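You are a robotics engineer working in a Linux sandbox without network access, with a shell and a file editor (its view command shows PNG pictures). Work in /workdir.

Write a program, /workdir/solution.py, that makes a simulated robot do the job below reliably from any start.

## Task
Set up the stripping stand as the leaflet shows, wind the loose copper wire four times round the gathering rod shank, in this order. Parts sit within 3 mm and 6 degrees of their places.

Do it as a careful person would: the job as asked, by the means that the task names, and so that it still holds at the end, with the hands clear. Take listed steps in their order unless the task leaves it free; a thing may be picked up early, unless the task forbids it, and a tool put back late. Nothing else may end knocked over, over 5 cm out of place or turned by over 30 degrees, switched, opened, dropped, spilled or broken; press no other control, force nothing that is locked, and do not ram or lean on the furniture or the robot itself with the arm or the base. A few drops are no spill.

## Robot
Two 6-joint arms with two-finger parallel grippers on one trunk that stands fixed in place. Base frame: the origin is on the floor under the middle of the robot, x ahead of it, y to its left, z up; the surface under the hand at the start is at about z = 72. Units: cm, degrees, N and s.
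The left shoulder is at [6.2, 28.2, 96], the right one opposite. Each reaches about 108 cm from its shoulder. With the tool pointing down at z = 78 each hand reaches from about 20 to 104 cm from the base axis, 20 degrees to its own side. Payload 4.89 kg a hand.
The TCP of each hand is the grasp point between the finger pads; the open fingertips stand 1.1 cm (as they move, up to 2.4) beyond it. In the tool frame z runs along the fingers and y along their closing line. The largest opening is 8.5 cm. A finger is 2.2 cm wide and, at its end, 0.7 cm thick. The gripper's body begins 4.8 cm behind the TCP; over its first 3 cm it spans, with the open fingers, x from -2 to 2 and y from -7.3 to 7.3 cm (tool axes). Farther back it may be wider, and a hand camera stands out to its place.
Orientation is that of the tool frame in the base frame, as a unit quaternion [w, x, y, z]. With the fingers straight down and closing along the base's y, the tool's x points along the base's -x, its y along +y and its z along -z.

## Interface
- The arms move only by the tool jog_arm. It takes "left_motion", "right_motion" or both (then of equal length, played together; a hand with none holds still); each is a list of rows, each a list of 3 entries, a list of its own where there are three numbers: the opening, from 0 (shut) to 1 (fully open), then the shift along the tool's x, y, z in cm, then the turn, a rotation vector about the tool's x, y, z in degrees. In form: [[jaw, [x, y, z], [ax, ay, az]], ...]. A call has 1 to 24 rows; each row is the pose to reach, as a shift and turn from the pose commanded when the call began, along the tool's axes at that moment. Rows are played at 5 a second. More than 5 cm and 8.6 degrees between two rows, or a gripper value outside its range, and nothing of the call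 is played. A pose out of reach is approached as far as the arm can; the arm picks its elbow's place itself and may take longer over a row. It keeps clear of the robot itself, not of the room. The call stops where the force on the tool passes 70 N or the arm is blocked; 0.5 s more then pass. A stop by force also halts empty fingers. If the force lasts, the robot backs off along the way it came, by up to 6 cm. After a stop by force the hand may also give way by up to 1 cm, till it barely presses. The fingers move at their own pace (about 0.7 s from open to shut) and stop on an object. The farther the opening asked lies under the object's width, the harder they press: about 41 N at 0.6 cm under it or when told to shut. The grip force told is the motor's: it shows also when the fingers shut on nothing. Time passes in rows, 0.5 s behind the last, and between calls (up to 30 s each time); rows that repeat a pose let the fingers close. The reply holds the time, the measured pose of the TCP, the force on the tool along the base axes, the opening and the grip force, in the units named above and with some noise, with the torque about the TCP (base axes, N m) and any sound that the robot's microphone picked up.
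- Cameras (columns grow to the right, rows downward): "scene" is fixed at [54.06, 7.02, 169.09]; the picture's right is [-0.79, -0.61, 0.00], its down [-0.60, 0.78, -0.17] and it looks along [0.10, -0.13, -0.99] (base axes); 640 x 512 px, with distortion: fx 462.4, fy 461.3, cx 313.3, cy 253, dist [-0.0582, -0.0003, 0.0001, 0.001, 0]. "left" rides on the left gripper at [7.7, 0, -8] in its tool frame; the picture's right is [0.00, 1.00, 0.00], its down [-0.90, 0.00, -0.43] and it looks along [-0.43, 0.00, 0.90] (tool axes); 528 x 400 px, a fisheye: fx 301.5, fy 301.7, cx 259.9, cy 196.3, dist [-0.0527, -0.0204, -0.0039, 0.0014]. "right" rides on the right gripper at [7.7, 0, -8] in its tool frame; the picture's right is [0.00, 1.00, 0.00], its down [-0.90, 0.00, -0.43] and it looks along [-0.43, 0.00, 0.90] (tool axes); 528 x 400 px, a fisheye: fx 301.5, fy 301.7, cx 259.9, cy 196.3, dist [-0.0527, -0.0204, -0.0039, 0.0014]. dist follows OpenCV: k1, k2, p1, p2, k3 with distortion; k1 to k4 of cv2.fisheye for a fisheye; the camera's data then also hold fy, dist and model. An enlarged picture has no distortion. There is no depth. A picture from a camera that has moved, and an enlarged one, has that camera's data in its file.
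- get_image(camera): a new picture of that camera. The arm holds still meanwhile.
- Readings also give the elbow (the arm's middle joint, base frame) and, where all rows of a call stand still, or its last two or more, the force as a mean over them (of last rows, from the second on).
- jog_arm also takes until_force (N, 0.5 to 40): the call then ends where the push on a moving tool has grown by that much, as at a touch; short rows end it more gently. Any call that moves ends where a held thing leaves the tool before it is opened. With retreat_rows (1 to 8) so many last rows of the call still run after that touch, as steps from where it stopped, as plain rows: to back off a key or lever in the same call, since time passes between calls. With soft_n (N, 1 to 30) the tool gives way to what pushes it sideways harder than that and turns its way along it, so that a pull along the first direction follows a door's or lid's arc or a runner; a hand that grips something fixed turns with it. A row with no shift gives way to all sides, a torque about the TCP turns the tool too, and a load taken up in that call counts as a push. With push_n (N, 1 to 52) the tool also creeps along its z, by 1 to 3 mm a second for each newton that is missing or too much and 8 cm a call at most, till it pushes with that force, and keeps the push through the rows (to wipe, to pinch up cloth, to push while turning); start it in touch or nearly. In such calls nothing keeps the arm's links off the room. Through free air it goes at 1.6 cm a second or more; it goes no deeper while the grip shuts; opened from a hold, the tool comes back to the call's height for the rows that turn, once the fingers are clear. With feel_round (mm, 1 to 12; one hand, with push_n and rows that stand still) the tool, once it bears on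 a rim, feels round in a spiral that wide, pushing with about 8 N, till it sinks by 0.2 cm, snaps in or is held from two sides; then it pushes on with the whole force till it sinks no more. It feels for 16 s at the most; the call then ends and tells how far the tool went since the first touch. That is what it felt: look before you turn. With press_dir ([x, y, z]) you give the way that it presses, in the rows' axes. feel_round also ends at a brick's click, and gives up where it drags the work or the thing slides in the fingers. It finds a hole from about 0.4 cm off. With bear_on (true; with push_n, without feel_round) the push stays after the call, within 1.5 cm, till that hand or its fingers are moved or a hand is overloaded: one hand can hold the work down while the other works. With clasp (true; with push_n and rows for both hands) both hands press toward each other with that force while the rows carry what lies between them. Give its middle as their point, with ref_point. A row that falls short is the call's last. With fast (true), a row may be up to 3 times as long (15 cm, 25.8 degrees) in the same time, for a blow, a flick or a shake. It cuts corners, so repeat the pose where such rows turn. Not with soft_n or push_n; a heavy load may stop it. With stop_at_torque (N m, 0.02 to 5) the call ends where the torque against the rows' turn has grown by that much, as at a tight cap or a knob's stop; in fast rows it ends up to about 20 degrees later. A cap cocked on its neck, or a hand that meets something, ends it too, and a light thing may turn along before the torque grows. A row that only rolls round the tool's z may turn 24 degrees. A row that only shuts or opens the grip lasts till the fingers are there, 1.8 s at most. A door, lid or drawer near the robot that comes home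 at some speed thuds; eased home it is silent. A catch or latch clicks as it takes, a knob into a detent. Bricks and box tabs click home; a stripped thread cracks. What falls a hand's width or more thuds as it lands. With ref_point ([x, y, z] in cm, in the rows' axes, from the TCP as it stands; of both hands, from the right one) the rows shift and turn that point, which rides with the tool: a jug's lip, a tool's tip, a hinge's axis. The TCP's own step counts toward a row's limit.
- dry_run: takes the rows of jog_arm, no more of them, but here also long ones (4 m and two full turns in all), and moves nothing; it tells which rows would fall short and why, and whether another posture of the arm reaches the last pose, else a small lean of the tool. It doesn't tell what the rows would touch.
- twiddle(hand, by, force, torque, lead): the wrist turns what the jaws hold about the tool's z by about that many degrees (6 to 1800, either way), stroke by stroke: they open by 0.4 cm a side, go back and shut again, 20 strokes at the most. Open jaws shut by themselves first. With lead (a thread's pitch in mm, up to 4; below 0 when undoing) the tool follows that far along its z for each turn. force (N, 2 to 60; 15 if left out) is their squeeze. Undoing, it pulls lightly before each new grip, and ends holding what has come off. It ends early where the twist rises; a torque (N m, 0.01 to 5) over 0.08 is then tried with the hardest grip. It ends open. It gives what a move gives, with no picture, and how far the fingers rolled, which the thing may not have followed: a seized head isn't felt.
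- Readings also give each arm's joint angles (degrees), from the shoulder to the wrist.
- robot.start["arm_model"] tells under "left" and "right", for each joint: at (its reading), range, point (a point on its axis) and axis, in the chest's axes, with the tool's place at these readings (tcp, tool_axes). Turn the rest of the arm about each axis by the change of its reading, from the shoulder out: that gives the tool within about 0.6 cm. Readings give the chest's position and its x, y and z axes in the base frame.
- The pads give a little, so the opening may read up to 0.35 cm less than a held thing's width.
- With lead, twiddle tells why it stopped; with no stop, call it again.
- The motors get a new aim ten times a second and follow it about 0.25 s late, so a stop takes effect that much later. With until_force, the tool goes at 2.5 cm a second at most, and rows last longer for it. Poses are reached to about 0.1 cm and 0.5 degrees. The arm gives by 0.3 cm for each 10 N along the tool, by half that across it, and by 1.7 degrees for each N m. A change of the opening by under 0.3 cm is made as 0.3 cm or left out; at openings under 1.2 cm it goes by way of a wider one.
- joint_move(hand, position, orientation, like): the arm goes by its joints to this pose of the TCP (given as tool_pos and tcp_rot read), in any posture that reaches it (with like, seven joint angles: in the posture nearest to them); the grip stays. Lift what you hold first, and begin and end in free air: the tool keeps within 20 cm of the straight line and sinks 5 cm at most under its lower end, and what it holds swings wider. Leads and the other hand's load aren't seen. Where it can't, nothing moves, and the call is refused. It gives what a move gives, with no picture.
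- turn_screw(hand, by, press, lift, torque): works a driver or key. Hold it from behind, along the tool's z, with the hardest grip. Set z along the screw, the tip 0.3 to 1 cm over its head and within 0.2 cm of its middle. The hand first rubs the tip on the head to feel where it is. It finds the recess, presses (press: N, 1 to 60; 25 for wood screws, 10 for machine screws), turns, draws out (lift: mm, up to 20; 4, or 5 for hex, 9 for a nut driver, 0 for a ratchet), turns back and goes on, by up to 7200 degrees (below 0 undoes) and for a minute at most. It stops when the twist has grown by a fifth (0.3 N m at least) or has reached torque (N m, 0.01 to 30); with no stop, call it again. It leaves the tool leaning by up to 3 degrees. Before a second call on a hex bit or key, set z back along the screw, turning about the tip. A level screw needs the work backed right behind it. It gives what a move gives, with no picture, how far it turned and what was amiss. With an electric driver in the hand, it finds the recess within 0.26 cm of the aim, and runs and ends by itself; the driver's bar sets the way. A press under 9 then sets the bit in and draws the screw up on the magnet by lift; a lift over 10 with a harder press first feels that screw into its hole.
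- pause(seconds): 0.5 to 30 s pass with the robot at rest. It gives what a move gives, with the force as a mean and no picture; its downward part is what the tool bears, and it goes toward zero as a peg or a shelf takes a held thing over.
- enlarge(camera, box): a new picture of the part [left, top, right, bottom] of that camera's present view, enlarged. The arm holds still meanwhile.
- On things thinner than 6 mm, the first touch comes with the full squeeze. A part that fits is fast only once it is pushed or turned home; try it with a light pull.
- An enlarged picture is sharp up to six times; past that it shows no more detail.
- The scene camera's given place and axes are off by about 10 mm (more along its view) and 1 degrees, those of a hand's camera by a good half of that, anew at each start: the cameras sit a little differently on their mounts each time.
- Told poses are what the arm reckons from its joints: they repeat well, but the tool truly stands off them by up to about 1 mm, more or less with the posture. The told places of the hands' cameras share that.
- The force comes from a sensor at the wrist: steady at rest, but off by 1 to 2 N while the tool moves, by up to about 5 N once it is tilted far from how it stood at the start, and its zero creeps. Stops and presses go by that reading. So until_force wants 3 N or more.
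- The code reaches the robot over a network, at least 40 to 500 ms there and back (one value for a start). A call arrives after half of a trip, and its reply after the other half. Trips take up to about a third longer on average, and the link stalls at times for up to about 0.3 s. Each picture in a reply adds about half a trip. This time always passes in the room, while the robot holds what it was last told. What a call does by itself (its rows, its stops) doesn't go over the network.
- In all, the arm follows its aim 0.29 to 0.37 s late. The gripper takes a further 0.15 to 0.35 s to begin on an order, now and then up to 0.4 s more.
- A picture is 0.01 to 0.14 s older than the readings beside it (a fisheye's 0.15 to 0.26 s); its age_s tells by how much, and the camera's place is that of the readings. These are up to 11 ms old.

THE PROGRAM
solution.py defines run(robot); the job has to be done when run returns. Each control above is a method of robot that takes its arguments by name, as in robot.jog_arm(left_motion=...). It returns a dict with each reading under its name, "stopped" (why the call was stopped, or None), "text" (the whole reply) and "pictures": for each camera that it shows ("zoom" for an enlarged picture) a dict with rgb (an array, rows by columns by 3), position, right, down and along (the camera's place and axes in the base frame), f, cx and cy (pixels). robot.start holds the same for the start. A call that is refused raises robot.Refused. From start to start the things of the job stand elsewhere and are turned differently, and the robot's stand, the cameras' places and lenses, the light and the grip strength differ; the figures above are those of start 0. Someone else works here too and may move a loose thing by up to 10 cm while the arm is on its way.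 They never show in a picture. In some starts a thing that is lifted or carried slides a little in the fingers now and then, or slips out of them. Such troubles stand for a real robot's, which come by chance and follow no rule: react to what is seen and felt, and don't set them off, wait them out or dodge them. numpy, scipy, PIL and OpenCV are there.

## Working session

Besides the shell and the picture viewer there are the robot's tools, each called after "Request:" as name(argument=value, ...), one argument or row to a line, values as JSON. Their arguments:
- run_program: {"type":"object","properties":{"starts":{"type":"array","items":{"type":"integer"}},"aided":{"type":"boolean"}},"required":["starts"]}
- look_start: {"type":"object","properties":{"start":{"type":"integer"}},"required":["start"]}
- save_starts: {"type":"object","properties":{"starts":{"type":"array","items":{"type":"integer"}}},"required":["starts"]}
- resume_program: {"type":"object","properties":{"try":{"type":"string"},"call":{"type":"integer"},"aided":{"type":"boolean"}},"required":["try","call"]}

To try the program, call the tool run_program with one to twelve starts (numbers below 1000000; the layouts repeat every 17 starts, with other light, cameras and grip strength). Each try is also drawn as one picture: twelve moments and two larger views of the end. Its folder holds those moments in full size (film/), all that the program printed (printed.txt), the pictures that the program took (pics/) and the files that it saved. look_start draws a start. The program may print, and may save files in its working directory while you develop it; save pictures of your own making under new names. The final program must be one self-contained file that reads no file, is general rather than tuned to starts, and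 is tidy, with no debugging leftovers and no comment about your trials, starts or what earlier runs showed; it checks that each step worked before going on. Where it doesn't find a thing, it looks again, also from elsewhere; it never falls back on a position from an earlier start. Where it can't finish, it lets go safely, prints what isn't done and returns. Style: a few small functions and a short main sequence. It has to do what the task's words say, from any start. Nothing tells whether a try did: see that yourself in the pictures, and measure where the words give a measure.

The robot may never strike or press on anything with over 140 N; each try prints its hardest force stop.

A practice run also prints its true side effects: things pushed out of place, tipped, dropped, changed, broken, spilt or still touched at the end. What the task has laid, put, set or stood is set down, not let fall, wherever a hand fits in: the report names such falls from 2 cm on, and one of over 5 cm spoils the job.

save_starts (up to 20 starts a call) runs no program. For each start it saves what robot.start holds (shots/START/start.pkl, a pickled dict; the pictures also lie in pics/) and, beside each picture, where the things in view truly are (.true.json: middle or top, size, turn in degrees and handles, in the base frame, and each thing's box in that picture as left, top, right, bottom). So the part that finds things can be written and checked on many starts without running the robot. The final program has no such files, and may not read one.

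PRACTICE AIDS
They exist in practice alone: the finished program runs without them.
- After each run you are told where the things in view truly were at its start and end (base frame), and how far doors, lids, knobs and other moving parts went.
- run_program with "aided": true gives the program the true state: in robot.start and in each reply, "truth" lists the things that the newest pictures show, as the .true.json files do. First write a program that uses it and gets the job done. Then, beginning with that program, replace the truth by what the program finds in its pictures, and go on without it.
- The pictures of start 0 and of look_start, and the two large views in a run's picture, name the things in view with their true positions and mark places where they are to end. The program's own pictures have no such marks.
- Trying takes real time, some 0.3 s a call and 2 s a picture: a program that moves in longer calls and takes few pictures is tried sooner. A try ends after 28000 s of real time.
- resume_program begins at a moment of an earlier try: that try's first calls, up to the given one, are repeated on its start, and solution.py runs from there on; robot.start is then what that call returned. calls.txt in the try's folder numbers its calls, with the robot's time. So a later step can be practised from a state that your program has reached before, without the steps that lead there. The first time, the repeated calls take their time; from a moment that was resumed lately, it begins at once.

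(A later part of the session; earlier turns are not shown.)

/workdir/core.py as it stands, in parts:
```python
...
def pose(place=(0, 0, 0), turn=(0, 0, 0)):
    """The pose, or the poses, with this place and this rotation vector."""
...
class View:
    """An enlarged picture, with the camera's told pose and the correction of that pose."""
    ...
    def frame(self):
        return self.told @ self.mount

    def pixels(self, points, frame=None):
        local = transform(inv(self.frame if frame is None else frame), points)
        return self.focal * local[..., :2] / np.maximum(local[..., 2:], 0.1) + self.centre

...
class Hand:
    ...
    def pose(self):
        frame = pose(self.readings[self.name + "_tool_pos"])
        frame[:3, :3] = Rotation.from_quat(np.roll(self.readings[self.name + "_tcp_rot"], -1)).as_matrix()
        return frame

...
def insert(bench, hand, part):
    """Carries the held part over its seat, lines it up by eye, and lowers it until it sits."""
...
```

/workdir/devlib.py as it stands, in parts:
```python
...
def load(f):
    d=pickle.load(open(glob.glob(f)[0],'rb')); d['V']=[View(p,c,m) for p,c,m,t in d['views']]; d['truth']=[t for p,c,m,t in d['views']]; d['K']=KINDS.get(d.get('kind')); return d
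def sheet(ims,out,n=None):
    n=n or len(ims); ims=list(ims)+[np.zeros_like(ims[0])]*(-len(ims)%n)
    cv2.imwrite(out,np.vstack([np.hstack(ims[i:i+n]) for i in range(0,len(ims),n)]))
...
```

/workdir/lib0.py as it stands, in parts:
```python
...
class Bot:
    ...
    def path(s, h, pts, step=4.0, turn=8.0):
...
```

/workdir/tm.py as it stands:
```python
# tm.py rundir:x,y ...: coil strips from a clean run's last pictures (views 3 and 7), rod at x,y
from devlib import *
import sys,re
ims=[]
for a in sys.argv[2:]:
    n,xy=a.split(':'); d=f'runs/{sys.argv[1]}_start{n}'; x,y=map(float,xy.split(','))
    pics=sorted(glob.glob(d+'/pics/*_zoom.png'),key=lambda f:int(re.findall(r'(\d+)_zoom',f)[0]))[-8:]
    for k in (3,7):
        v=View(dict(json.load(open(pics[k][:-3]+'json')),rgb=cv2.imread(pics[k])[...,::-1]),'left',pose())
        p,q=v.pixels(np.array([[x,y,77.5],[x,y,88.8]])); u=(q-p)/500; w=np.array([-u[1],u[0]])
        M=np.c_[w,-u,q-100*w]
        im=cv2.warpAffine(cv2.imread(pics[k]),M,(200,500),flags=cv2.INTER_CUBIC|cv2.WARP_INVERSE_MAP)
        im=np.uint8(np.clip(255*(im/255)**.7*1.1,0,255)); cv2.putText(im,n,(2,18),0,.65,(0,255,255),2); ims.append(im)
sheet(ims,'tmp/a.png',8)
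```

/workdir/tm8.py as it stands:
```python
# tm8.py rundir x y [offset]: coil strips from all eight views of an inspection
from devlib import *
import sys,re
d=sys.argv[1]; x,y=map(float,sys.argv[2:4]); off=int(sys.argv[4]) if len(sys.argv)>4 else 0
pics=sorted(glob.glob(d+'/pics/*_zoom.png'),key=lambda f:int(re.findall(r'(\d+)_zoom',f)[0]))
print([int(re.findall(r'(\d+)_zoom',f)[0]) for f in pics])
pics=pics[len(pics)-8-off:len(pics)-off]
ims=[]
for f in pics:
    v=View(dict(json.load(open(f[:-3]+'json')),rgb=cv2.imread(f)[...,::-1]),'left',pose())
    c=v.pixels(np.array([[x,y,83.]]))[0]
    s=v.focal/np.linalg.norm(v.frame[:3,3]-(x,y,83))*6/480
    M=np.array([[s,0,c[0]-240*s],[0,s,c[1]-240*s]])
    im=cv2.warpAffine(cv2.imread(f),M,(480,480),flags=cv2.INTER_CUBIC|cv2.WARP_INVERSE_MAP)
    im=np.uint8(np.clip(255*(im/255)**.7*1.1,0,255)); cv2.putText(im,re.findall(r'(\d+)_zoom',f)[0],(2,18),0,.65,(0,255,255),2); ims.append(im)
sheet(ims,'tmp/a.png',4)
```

View /workdir/tmp/a.png

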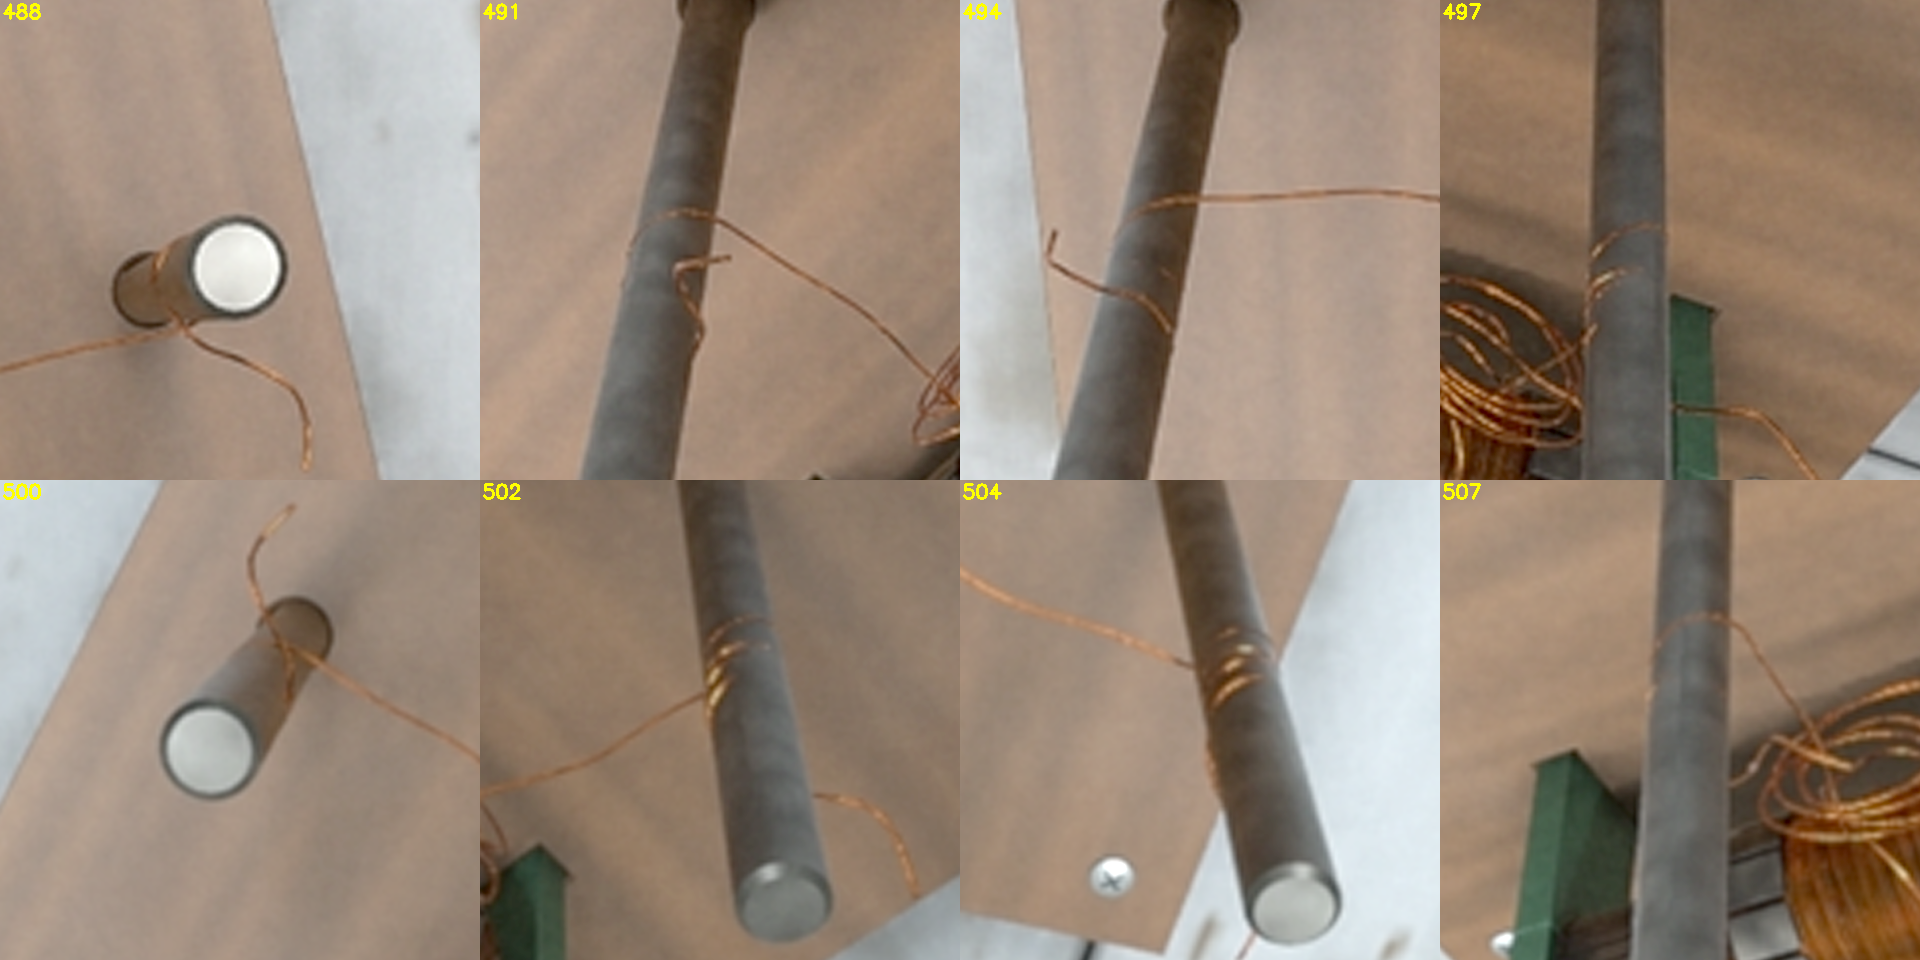

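```bash
cd /workdir && cat > tmp/z.py <<'EOF'
import sys; sys.path.insert(0,'.')
from devlib import *
d='runs/076_start198'; x,y=78.9,-4
ims=[]
for n in (440,444,472,475,502,504):
    f=f'{d}/pics/{n}_zoom.png'
    v=View(dict(json.load(open(f[:-3]+'json')),rgb=cv2.imread(f)[...,::-1]),'left',pose())
    c=v.pixels(np.array([[x,y,82.3]]))[0]
    s=v.focal/np.linalg.norm(v.frame[:3,3]-(x,y,83))*3/500
    M=np.array([[s,0,c[0]-250*s],[0,s,c[1]-250*s]])
    im=cv2.warpAffine(cv2.imread(f),M,(500,500),flags=cv2.INTER_CUBIC|cv2.WARP_INVERSE_MAP)
    im=np.uint8(np.clip(255*(im/255)**.8*1.5,0,255)); cv2.putText(im,str(n),(2,18),0,.65,(0,255,255),2); ims.append(im)
sheet(ims,'tmp/a.png',3)
EOF
python3 tmp/z.py
```

```text
(no output)
```

View /workdir/tmp/a.png

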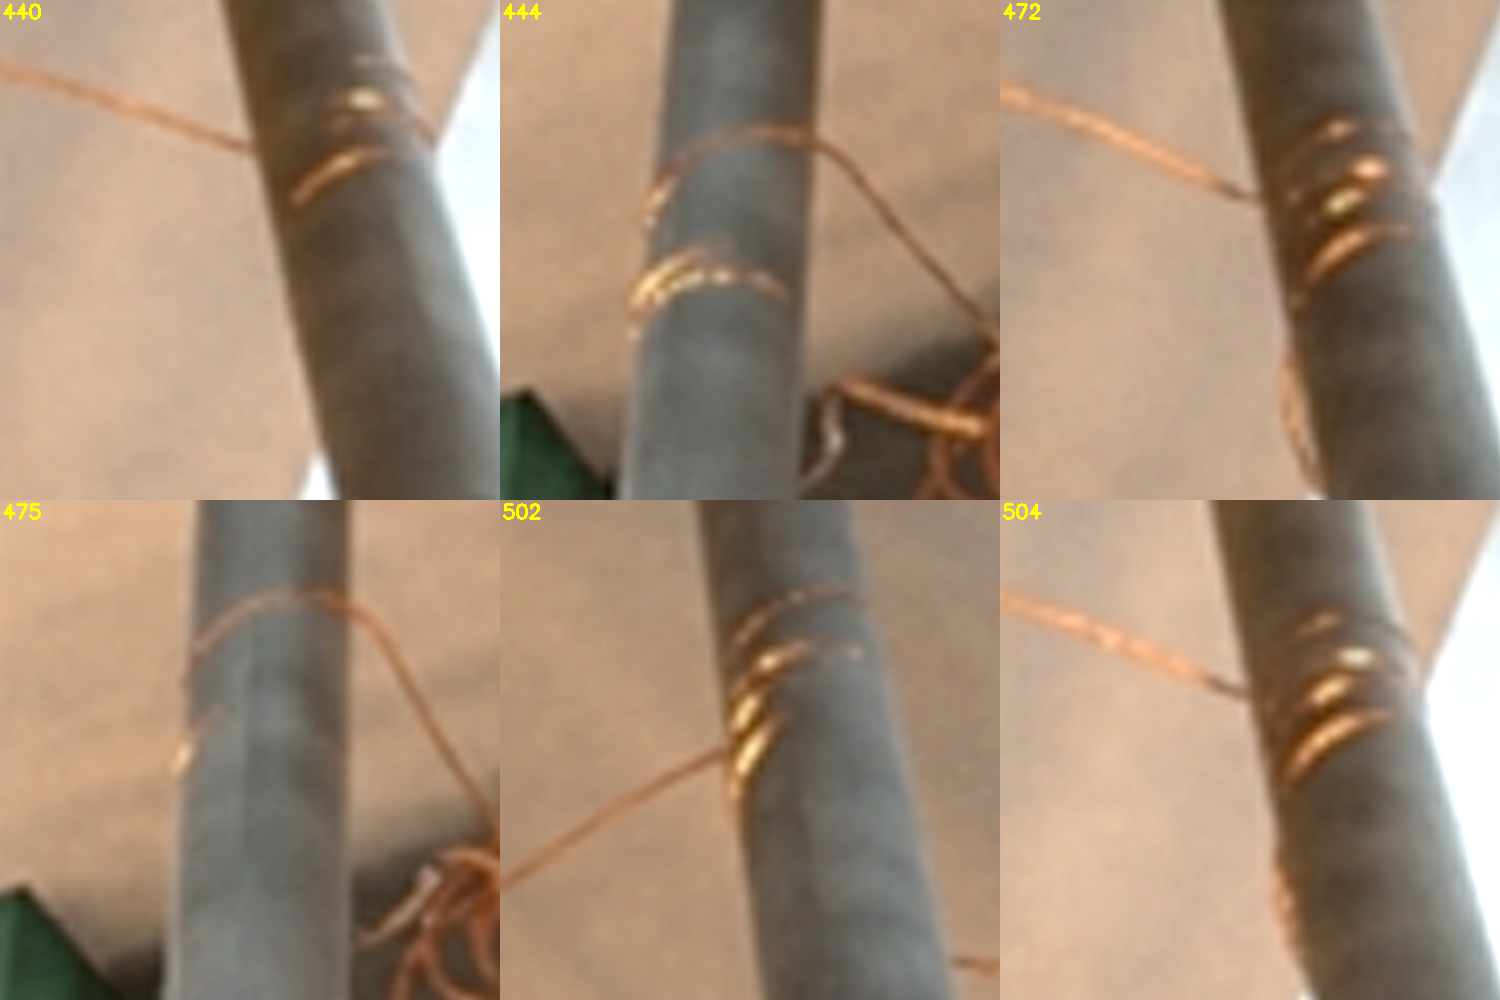

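View /workdir/runs/076_start187/film.png

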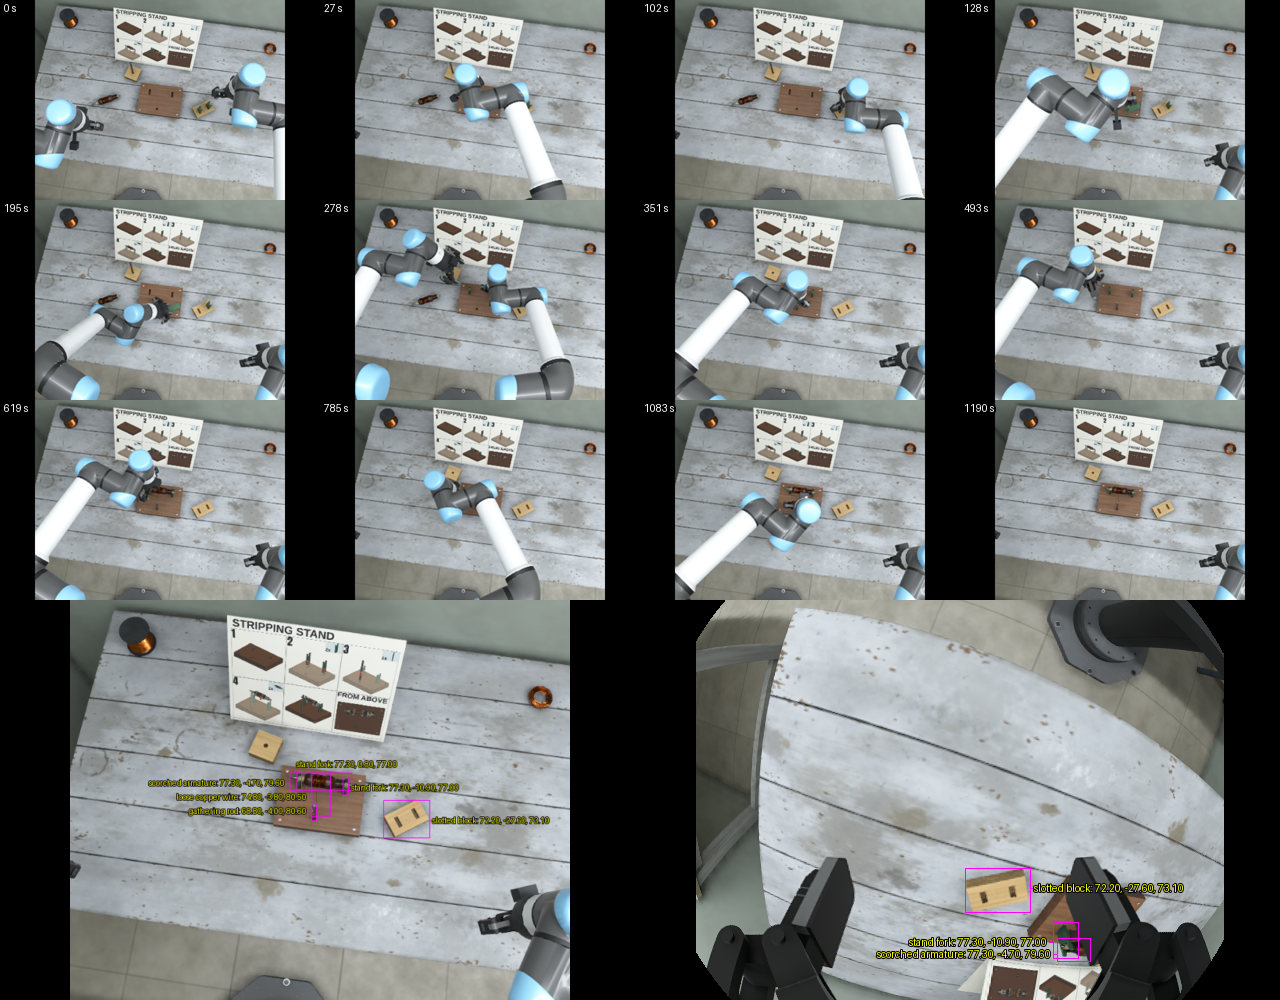

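Request:
run_program(
  starts=[199,200,201,202,203,210,215,227,48611,250007,777001,999983],
  aided=false,
)

```text
start 199: the program ran to its end; ended at 828 s after 300 calls; force stops 0; side effects: none; picture: runs/077_start199/film.png
truly, at the start (base frame, cm): stand fork middle [62.1, -16.3, 77.2], turned -83.0 degrees; stand fork middle [62.7, -21.3, 77.2], turned -83.0 degrees; gathering rod middle [83.0, 23.7, 80.5], turned -79.0 degrees; scorched armature middle [72.3, 26.0, 73.8], turned -88.0 degrees; loose copper wire middle [70.3, 26.6, 73.4]; gathering rod shank top [83.0, 23.7, 80.5], turned -86.0 degrees; slotted block middle [62.4, -18.8, 73.1], turned -83.0 degrees; rod block middle [83.0, 23.7, 73.4], turned -79.0 degrees
truly, at the end (base frame, cm): stand fork middle [77.3, 5.8, 77.0], turned -90.0 degrees; stand fork middle [77.3, -5.9, 77.0], turned -90.0 degrees; gathering rod middle [68.8, 1.0, 80.5], turned -96.0 degrees; scorched armature middle [77.3, 0.5, 79.6], turned -90.0 degrees; loose copper wire middle [74.7, 0.9, 80.5]; gathering rod shank top [68.8, 1.0, 80.5], turned 15.0 degrees; slotted block middle [62.4, -18.8, 73.1], turned -83.0 degrees
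The stand is set up and the wire is wound.

start 200: the program ran to its end; ended at 693 s after 224 calls; force stops 0; side effects: none; picture: runs/077_start200/film.png
truly, at the start (base frame, cm): stand fork middle [61.7, -25.0, 77.2], turned -104.0 degrees; stand fork middle [60.5, -29.9, 77.2], turned -104.0 degrees; gathering rod middle [85.3, 9.8, 80.5], turned -81.0 degrees; scorched armature middle [67.7, 21.2, 73.8], turned -77.0 degrees; loose copper wire middle [65.7, 21.4, 73.4]; gathering rod shank top [85.3, 9.8, 80.5], turned -86.0 degrees; slotted block middle [61.1, -27.5, 73.1], turned -104.0 degrees; rod block middle [85.3, 9.8, 73.4], turned -81.0 degrees
truly, at the end (base frame, cm): stand fork middle [72.3, 0.8, 77.0], turned -90.0 degrees; stand fork middle [72.3, -10.9, 77.0], turned -90.0 degrees; gathering rod middle [63.9, -4.0, 80.6], turned -94.0 degrees; scorched armature middle [72.3, -4.6, 79.6], turned -90.0 degrees; loose copper wire middle [69.7, -4.1, 80.6]; gathering rod shank top [63.9, -4.0, 80.6], turned 7.0 degrees; slotted block middle [61.2, -27.5, 73.1], turned -106.0 degrees
The stand is set up and the wire is wound.

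start 201: the program ran to its end; ended at 681 s after 224 calls; force stops 0; side effects: none; picture: runs/077_start201/film.png
truly, at the start (base frame, cm): stand fork middle [74.7, -28.2, 77.2], turned -63.0 degrees; stand fork middle [77.0, -32.6, 77.2], turned -63.0 degrees; gathering rod middle [90.8, 8.7, 80.5], turned -129.0 degrees; scorched armature middle [64.5, 12.1, 73.8], turned -115.0 degrees; loose copper wire middle [63.1, 13.5, 73.4]; gathering rod shank top [90.8, 8.7, 80.5], turned -135.0 degrees; slotted block middle [75.9, -30.4, 73.1], turned -63.0 degrees; rod block middle [90.8, 8.7, 73.4], turned -129.0 degrees
truly, at the end (base frame, cm): stand fork middle [77.3, 0.9, 77.0], turned -90.0 degrees; stand fork middle [77.3, -10.9, 77.0], turned -90.0 degrees; gathering rod middle [68.8, -4.0, 80.5], turned -114.0 degrees; scorched armature middle [77.3, -4.6, 79.6], turned -90.0 degrees; loose copper wire middle [74.7, -4.2, 80.5]; gathering rod shank top [68.8, -4.0, 80.5], turned 90.0 degrees; slotted block middle [75.9, -30.4, 73.1], turned -63.0 degrees
The stand is set up and the wire is wound.

start 202: the program ran to its end; ended at 772 s after 251 calls; force stops 0; side effects: none; picture: runs/077_start202/film.png
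truly, at the start (base frame, cm): stand fork middle [76.1, -17.4, 77.2], turned -117.0 degrees; stand fork middle [73.8, -21.8, 77.2], turned -117.0 degrees; gathering rod middle [84.0, 23.2, 80.5], turned -95.0 degrees; scorched armature middle [75.8, 21.8, 73.8], turned -85.0 degrees; loose copper wire middle [73.9, 22.3, 73.4]; gathering rod shank top [84.0, 23.2, 80.5], turned 180.0 degrees; slotted block middle [75.0, -19.6, 73.1], turned -117.0 degrees; rod block middle [84.0, 23.2, 73.4], turned -95.0 degrees
truly, at the end (base frame, cm): stand fork middle [77.3, -5.9, 77.0], turned -90.0 degrees; stand fork middle [77.3, 5.8, 77.0], turned -90.0 degrees; gathering rod middle [69.0, 1.1, 80.6], turned -122.0 degrees; scorched armature middle [77.2, 0.4, 79.6], turned -90.0 degrees; loose copper wire middle [74.7, 0.7, 80.6]; gathering rod shank top [69.0, 1.1, 80.6], turned 38.0 degrees
The stand is set up and the wire is wound.

start 203: the program ran to its end; ended at 720 s after 255 calls; force stops 0; side effects: none; picture: runs/077_start203/film.png
truly, at the start (base frame, cm): stand fork middle [69.5, -21.4, 77.2], turned -106.0 degrees; stand fork middle [68.2, -26.3, 77.2], turned -106.0 degrees; gathering rod middle [87.2, 13.0, 80.5], turned -82.0 degrees; scorched armature middle [76.6, 19.2, 73.8], turned -87.0 degrees; loose copper wire middle [74.6, 19.8, 73.4]; gathering rod shank top [87.2, 13.0, 80.5], turned -86.0 degrees; slotted block middle [68.8, -23.8, 73.1], turned -106.0 degrees; rod block middle [87.2, 13.0, 73.4], turned -82.0 degrees
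truly, at the end (base frame, cm): stand fork middle [82.3, 0.8, 77.0], turned -90.0 degrees; stand fork middle [82.3, -10.9, 77.0], turned -90.0 degrees; gathering rod middle [73.8, -4.0, 80.6], turned -92.0 degrees; scorched armature middle [82.2, -4.5, 79.6], turned -90.0 degrees; loose copper wire middle [79.7, -4.1, 80.6]; gathering rod shank top [73.8, -4.0, 80.6], turned -53.0 degrees; slotted block middle [68.9, -23.8, 73.1], turned -107.0 degrees
The stand is set up and the wire is wound.

start 210: the program ran to its end; ended at 2016 s after 836 calls; force stops 0; side effects: none; picture: runs/077_start210/film.png
truly, at the start (base frame, cm): stand fork middle [59.1, -19.2, 77.2], turned -58.0 degrees; stand fork middle [61.7, -23.4, 77.2], turned -58.0 degrees; gathering rod middle [83.2, 17.9, 80.5], turned -80.0 degrees; scorched armature middle [67.5, 17.2, 73.8], turned 21.0 degrees; loose copper wire middle [67.5, 17.5, 73.9]; gathering rod shank top [83.2, 17.9, 80.5], turned -76.0 degrees; slotted block middle [60.4, -21.3, 73.1], turned -58.0 degrees
truly, at the end (base frame, cm): stand fork middle [77.3, 5.9, 77.0], turned -90.0 degrees; stand fork middle [77.3, -5.9, 77.0], turned -90.0 degrees; gathering rod middle [68.8, 0.9, 80.6], turned 121.0 degrees; scorched armature middle [77.3, 0.4, 79.6], turned -91.0 degrees; loose copper wire middle [73.9, 0.4, 80.9]; gathering rod shank top [68.8, 0.9, 80.6], turned -25.0 degrees; slotted block middle [60.4, -21.3, 73.1], turned -58.0 degrees
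The stand is set up and the wire is wound.

start 215: the program ran to its end; ended at 1183 s after 424 calls; force stops 0; side effects: none; picture: runs/077_start215/film.png
truly, at the start (base frame, cm): stand fork middle [75.4, -22.7, 77.2], turned -101.0 degrees; stand fork middle [74.5, -27.6, 77.2], turned -101.0 degrees; gathering rod middle [95.1, 20.4, 80.5], turned -88.0 degrees; scorched armature middle [74.5, 11.9, 73.8], turned 48.0 degrees; loose copper wire middle [72.4, 10.3, 73.6]; gathering rod shank top [95.1, 20.4, 80.5], turned -88.0 degrees; slotted block middle [75.0, -25.2, 73.1], turned -101.0 degrees
truly, at the end (base frame, cm): stand fork middle [87.3, 0.8, 77.0], turned -90.0 degrees; stand fork middle [87.3, -10.9, 77.0], turned -90.0 degrees; gathering rod middle [78.9, -4.0, 80.6], turned -151.0 degrees; scorched armature middle [87.2, -4.7, 79.6], turned -90.0 degrees; loose copper wire middle [83.9, -3.5, 80.3]; gathering rod shank top [78.9, -4.0, 80.6], turned -4.0 degrees
The stand is set up and the wire is wound.

start 227: the program ran to its end; ended at 883 s after 286 calls; force stops 0; side effects: none; picture: runs/077_start227/film.png
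truly, at the start (base frame, cm): stand fork middle [59.1, -19.2, 77.2], turned -58.0 degrees; stand fork middle [61.7, -23.4, 77.2], turned -58.0 degrees; gathering rod middle [83.2, 17.9, 80.5], turned -80.0 degrees; scorched armature middle [67.5, 17.2, 73.8], turned 21.0 degrees; loose copper wire middle [67.5, 17.5, 73.9]; gathering rod shank top [83.2, 17.9, 80.5], turned -76.0 degrees; slotted block middle [60.4, -21.3, 73.1], turned -58.0 degrees; rod block middle [83.2, 17.9, 73.4], turned -80.0 degrees; leaflet middle [104.7, -9.5, 85.3], turned -71.0 degrees
truly, at the end (base frame, cm): stand fork middle [77.3, 5.8, 77.0], turned -90.0 degrees; stand fork middle [77.3, -6.0, 77.0], turned -90.0 degrees; gathering rod middle [68.8, 1.0, 80.6], turned -80.0 degrees; scorched armature middle [77.3, 0.3, 79.6], turned -90.0 degrees; loose copper wire middle [74.3, 0.5, 81.0]; gathering rod shank top [68.8, 1.0, 80.6], turned -21.0 degrees; slotted block middle [60.4, -21.3, 73.1], turned -58.0 degrees
The stand is set up and the wire is wound.

start 48611: the program ran to its end; ended at 797 s after 284 calls; force stops 0; side effects: none; picture: runs/077_start48611/film.png
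truly, at the start (base frame, cm): stand fork middle [75.3, -26.9, 77.2], turned -65.0 degrees; stand fork middle [77.4, -31.4, 77.2], turned -65.0 degrees; gathering rod middle [82.4, 14.1, 80.5], turned -86.0 degrees; scorched armature middle [70.7, 11.6, 73.8], turned -75.0 degrees; loose copper wire middle [68.6, 11.7, 73.4]; gathering rod shank top [82.4, 14.1, 80.5], turned -88.0 degrees; slotted block middle [76.3, -29.1, 73.1], turned -65.0 degrees; rod block middle [82.4, 14.1, 73.4], turned -86.0 degrees
truly, at the end (base frame, cm): stand fork middle [77.3, -4.2, 77.0], turned -90.0 degrees; stand fork middle [77.3, -15.8, 77.0], turned -90.0 degrees; gathering rod middle [68.8, -9.0, 80.6], turned -73.0 degrees; scorched armature middle [77.3, -9.5, 79.6], turned -90.0 degrees; loose copper wire middle [74.7, -9.2, 80.5]; gathering rod shank top [68.8, -9.0, 80.6], turned 19.0 degrees; slotted block middle [76.3, -29.1, 73.1], turned -65.0 degrees
The stand is set up and the wire is wound.

start 250007: the program ran to its end; ended at 838 s after 302 calls; force stops 0; side effects: none; picture: runs/077_start250007/film.png
truly, at the start (base frame, cm): stand fork middle [85.5, -19.1, 77.2], turned -87.0 degrees; stand fork middle [85.7, -24.1, 77.2], turned -87.0 degrees; gathering rod middle [83.8, 24.7, 80.5], turned -76.0 degrees; scorched armature middle [90.9, 6.4, 73.8], turned -138.0 degrees; loose copper wire middle [90.1, 8.3, 73.4]; gathering rod shank top [83.8, 24.7, 80.5], turned 0.0 degrees; rod block middle [83.8, 24.7, 73.4], turned -76.0 degrees
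truly, at the end (base frame, cm): stand fork middle [77.3, 5.8, 77.0], turned -90.0 degrees; stand fork middle [77.3, -5.9, 77.0], turned -90.0 degrees; gathering rod middle [68.8, 1.0, 80.5], turned -71.0 degrees; scorched armature middle [77.2, 0.4, 79.6], turned -90.0 degrees; loose copper wire middle [74.6, 0.8, 80.5]; gathering rod shank top [68.8, 1.0, 80.5], turned 0.0 degrees
The stand is set up and the wire is wound.

start 777001: the program ran to its end; ended at 761 s after 253 calls; force stops 0; side effects: none; picture: runs/077_start777001/film.png
truly, at the start (base frame, cm): stand fork middle [69.5, -21.4, 77.2], turned -106.0 degrees; stand fork middle [68.2, -26.3, 77.2], turned -106.0 degrees; gathering rod middle [87.2, 13.0, 80.5], turned -82.0 degrees; scorched armature middle [76.6, 19.2, 73.8], turned -87.0 degrees; loose copper wire middle [74.6, 19.8, 73.4]; gathering rod shank top [87.2, 13.0, 80.5], turned -86.0 degrees; slotted block middle [68.8, -23.8, 73.1], turned -106.0 degrees; rod block middle [87.2, 13.0, 73.4], turned -82.0 degrees
truly, at the end (base frame, cm): stand fork middle [82.3, -10.8, 77.0], turned -90.0 degrees; stand fork middle [82.3, 0.8, 77.0], turned -90.0 degrees; gathering rod middle [73.8, -4.0, 80.6], turned -89.0 degrees; scorched armature middle [82.2, -4.5, 79.6], turned -90.0 degrees; loose copper wire middle [79.6, -4.0, 80.6]; gathering rod shank top [73.8, -4.0, 80.6], turned -3.0 degrees; slotted block middle [68.8, -23.8, 73.1], turned -106.0 degrees
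The stand is set up and the wire is wound.

start 999983: the program ran to its end; ended at 690 s after 225 calls; force stops 0; side effects: none; picture: runs/077_start999983/film.png
truly, at the start (base frame, cm): stand fork middle [79.1, -27.6, 77.2], turned -121.0 degrees; stand fork middle [76.5, -31.9, 77.2], turned -121.0 degrees; gathering rod middle [87.9, 21.2, 80.5], turned -105.0 degrees; scorched armature middle [75.2, 10.4, 73.8], turned -158.0 degrees; loose copper wire middle [75.2, 12.5, 73.4]; gathering rod shank top [87.9, 21.2, 80.5], turned -99.0 degrees; rod block middle [87.9, 21.2, 73.4], turned -105.0 degrees; slotted block middle [77.8, -29.8, 73.1], turned -121.0 degrees
truly, at the end (base frame, cm): stand fork middle [82.3, 0.8, 77.0], turned -90.0 degrees; stand fork middle [82.3, -10.8, 77.0], turned -90.0 degrees; gathering rod middle [73.9, -4.0, 80.6], turned -119.0 degrees; scorched armature middle [82.3, -4.5, 79.6], turned -90.0 degrees; loose copper wire middle [79.7, -4.1, 80.6]; gathering rod shank top [73.9, -4.0, 80.6], turned 5.0 degrees
The stand is set up and the wire is wound.
```

```bash
cd /workdir && python3 tm.py 077 199:68.8,1 200:63.8,-4 201:68.8,-4 202:68.9,1 203:73.8,-4 210:68.8,1 && cp tmp/a.png tmp/a1.png && python3 tm.py 077 215:78.8,-4 227:68.8,1 48611:68.8,-9 250007:68.8,1 777001:73.8,-4 999983:73.8,-4 && cp tmp/a.png tmp/a2.png
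```

```text
(no output)
```

View /workdir/tmp/a1.png

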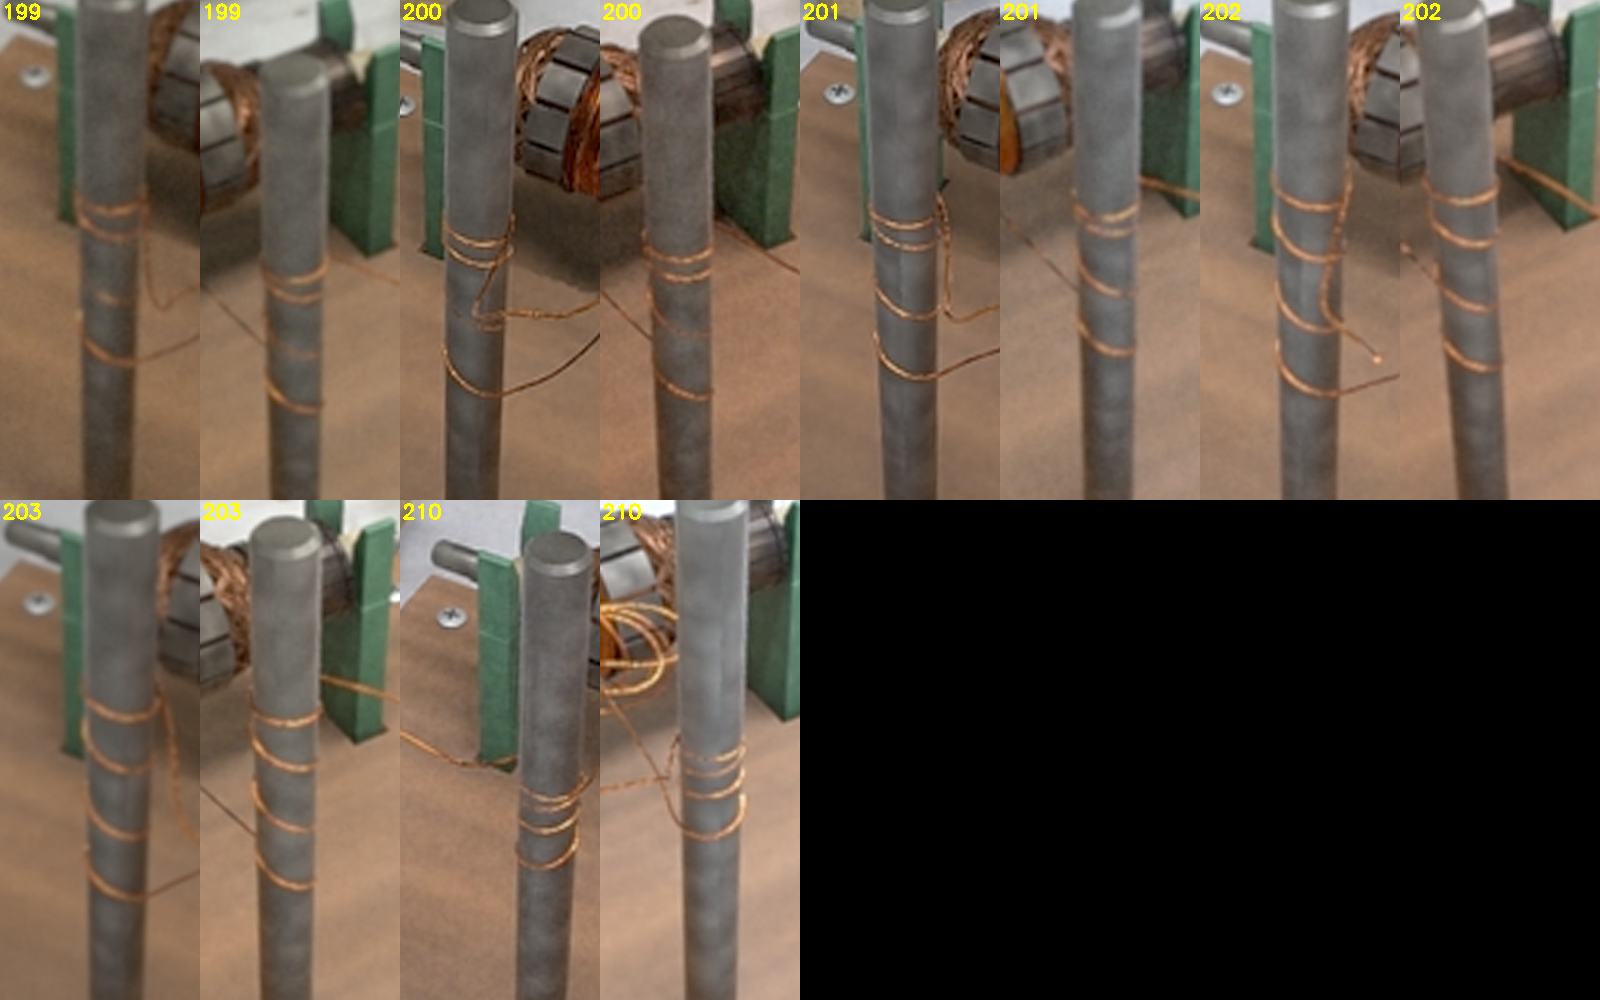

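View /workdir/tmp/a2.png

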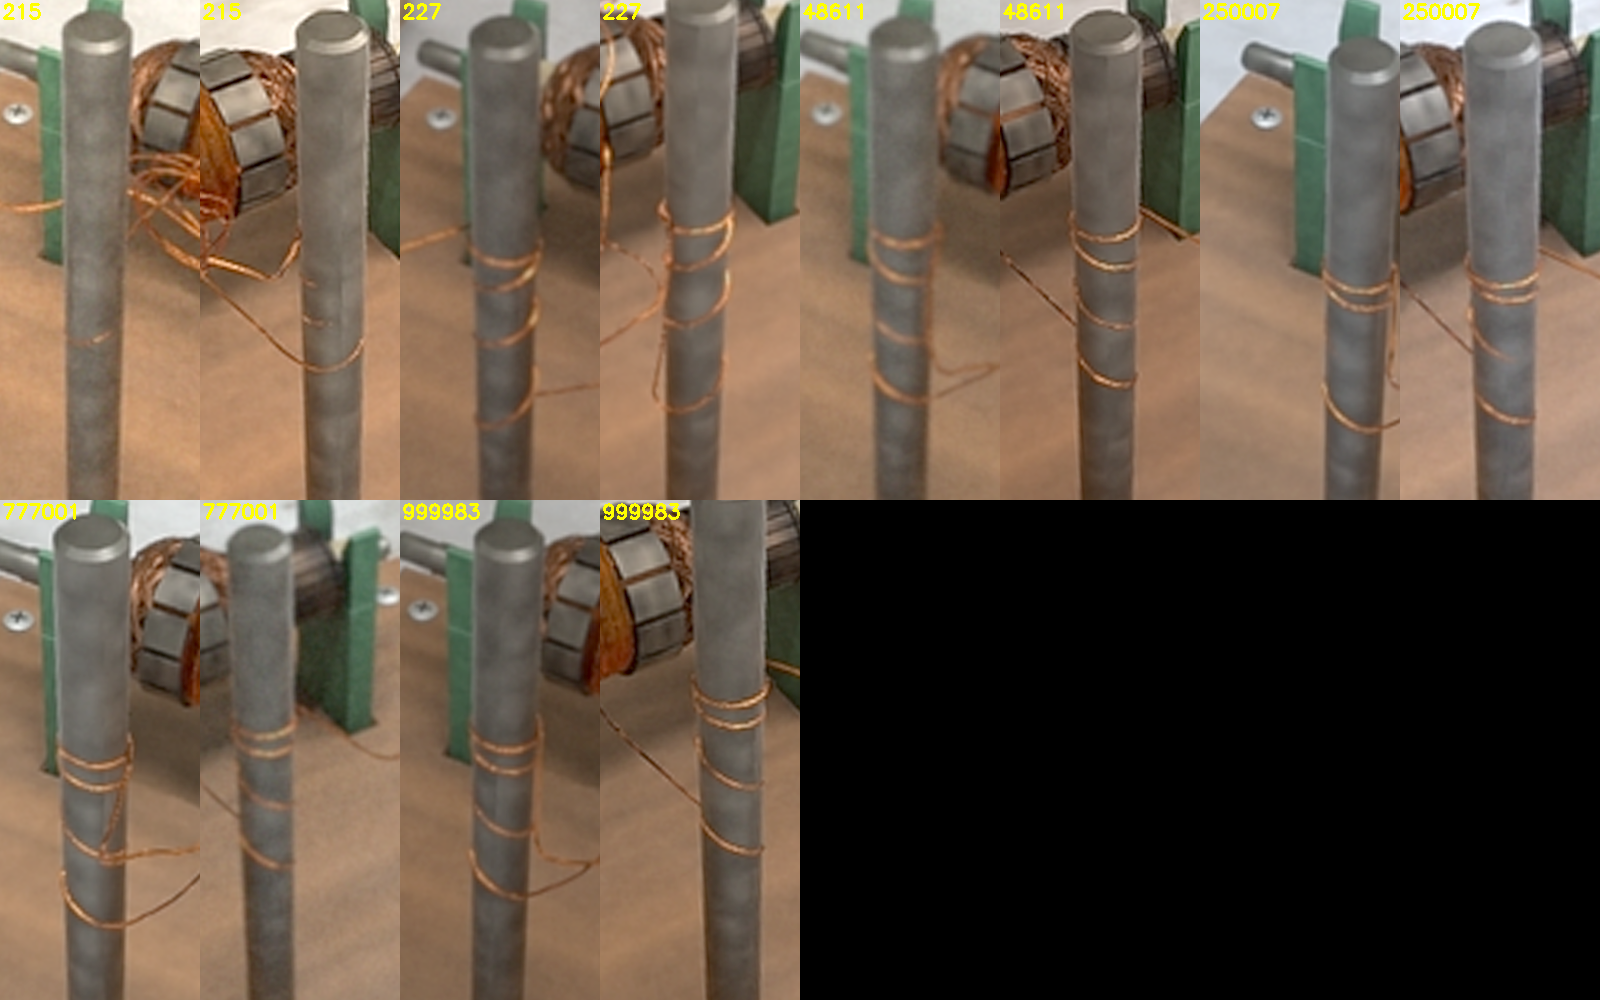

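```bash
cd /workdir && python3 tm8.py runs/077_start215 78.9 -4 && cp tmp/a.png tmp/a1.png && python3 tm8.py runs/077_start215 78.9 -4 9 >/dev/null && cp tmp/a.png tmp/a2.png; ls runs/077_start215/film
```

```text
[4, 6, 10, 13, 16, 18, 21, 25, 27, 30, 34, 37, 39, 49, 50, 59, 63, 66, 68, 71, 79, 80, 89, 93, 96, 99, 101, 109, 110, 119, 122, 126, 128, 133, 142, 143, 152, 156, 160, 163, 165, 168, 172, 174, 176, 180, 184, 188, 190, 192, 196, 200, 203, 207, 219, 223, 226, 230, 232, 234, 244, 248, 250, 253, 256, 258, 260, 264, 267, 278, 281, 283, 286, 289, 291, 293, 297, 299, 309, 313, 315, 318, 321, 323, 325, 328, 332, 342, 345, 347, 350, 354, 356, 358, 361, 363, 374, 377, 379, 382, 385, 387, 389, 393, 396, 405, 414, 425, 428, 430, 433, 436, 438, 440, 444, 446, 456, 459, 461, 464, 468, 470, 472, 475]
00_0s.png
01_45s.png
02_102s.png
03_150s.png
04_219s.png
05_273s.png
06_383s.png
07_477s.png
08_669s.png
09_930s.png
10_1034s.png
11_1183s.png
```

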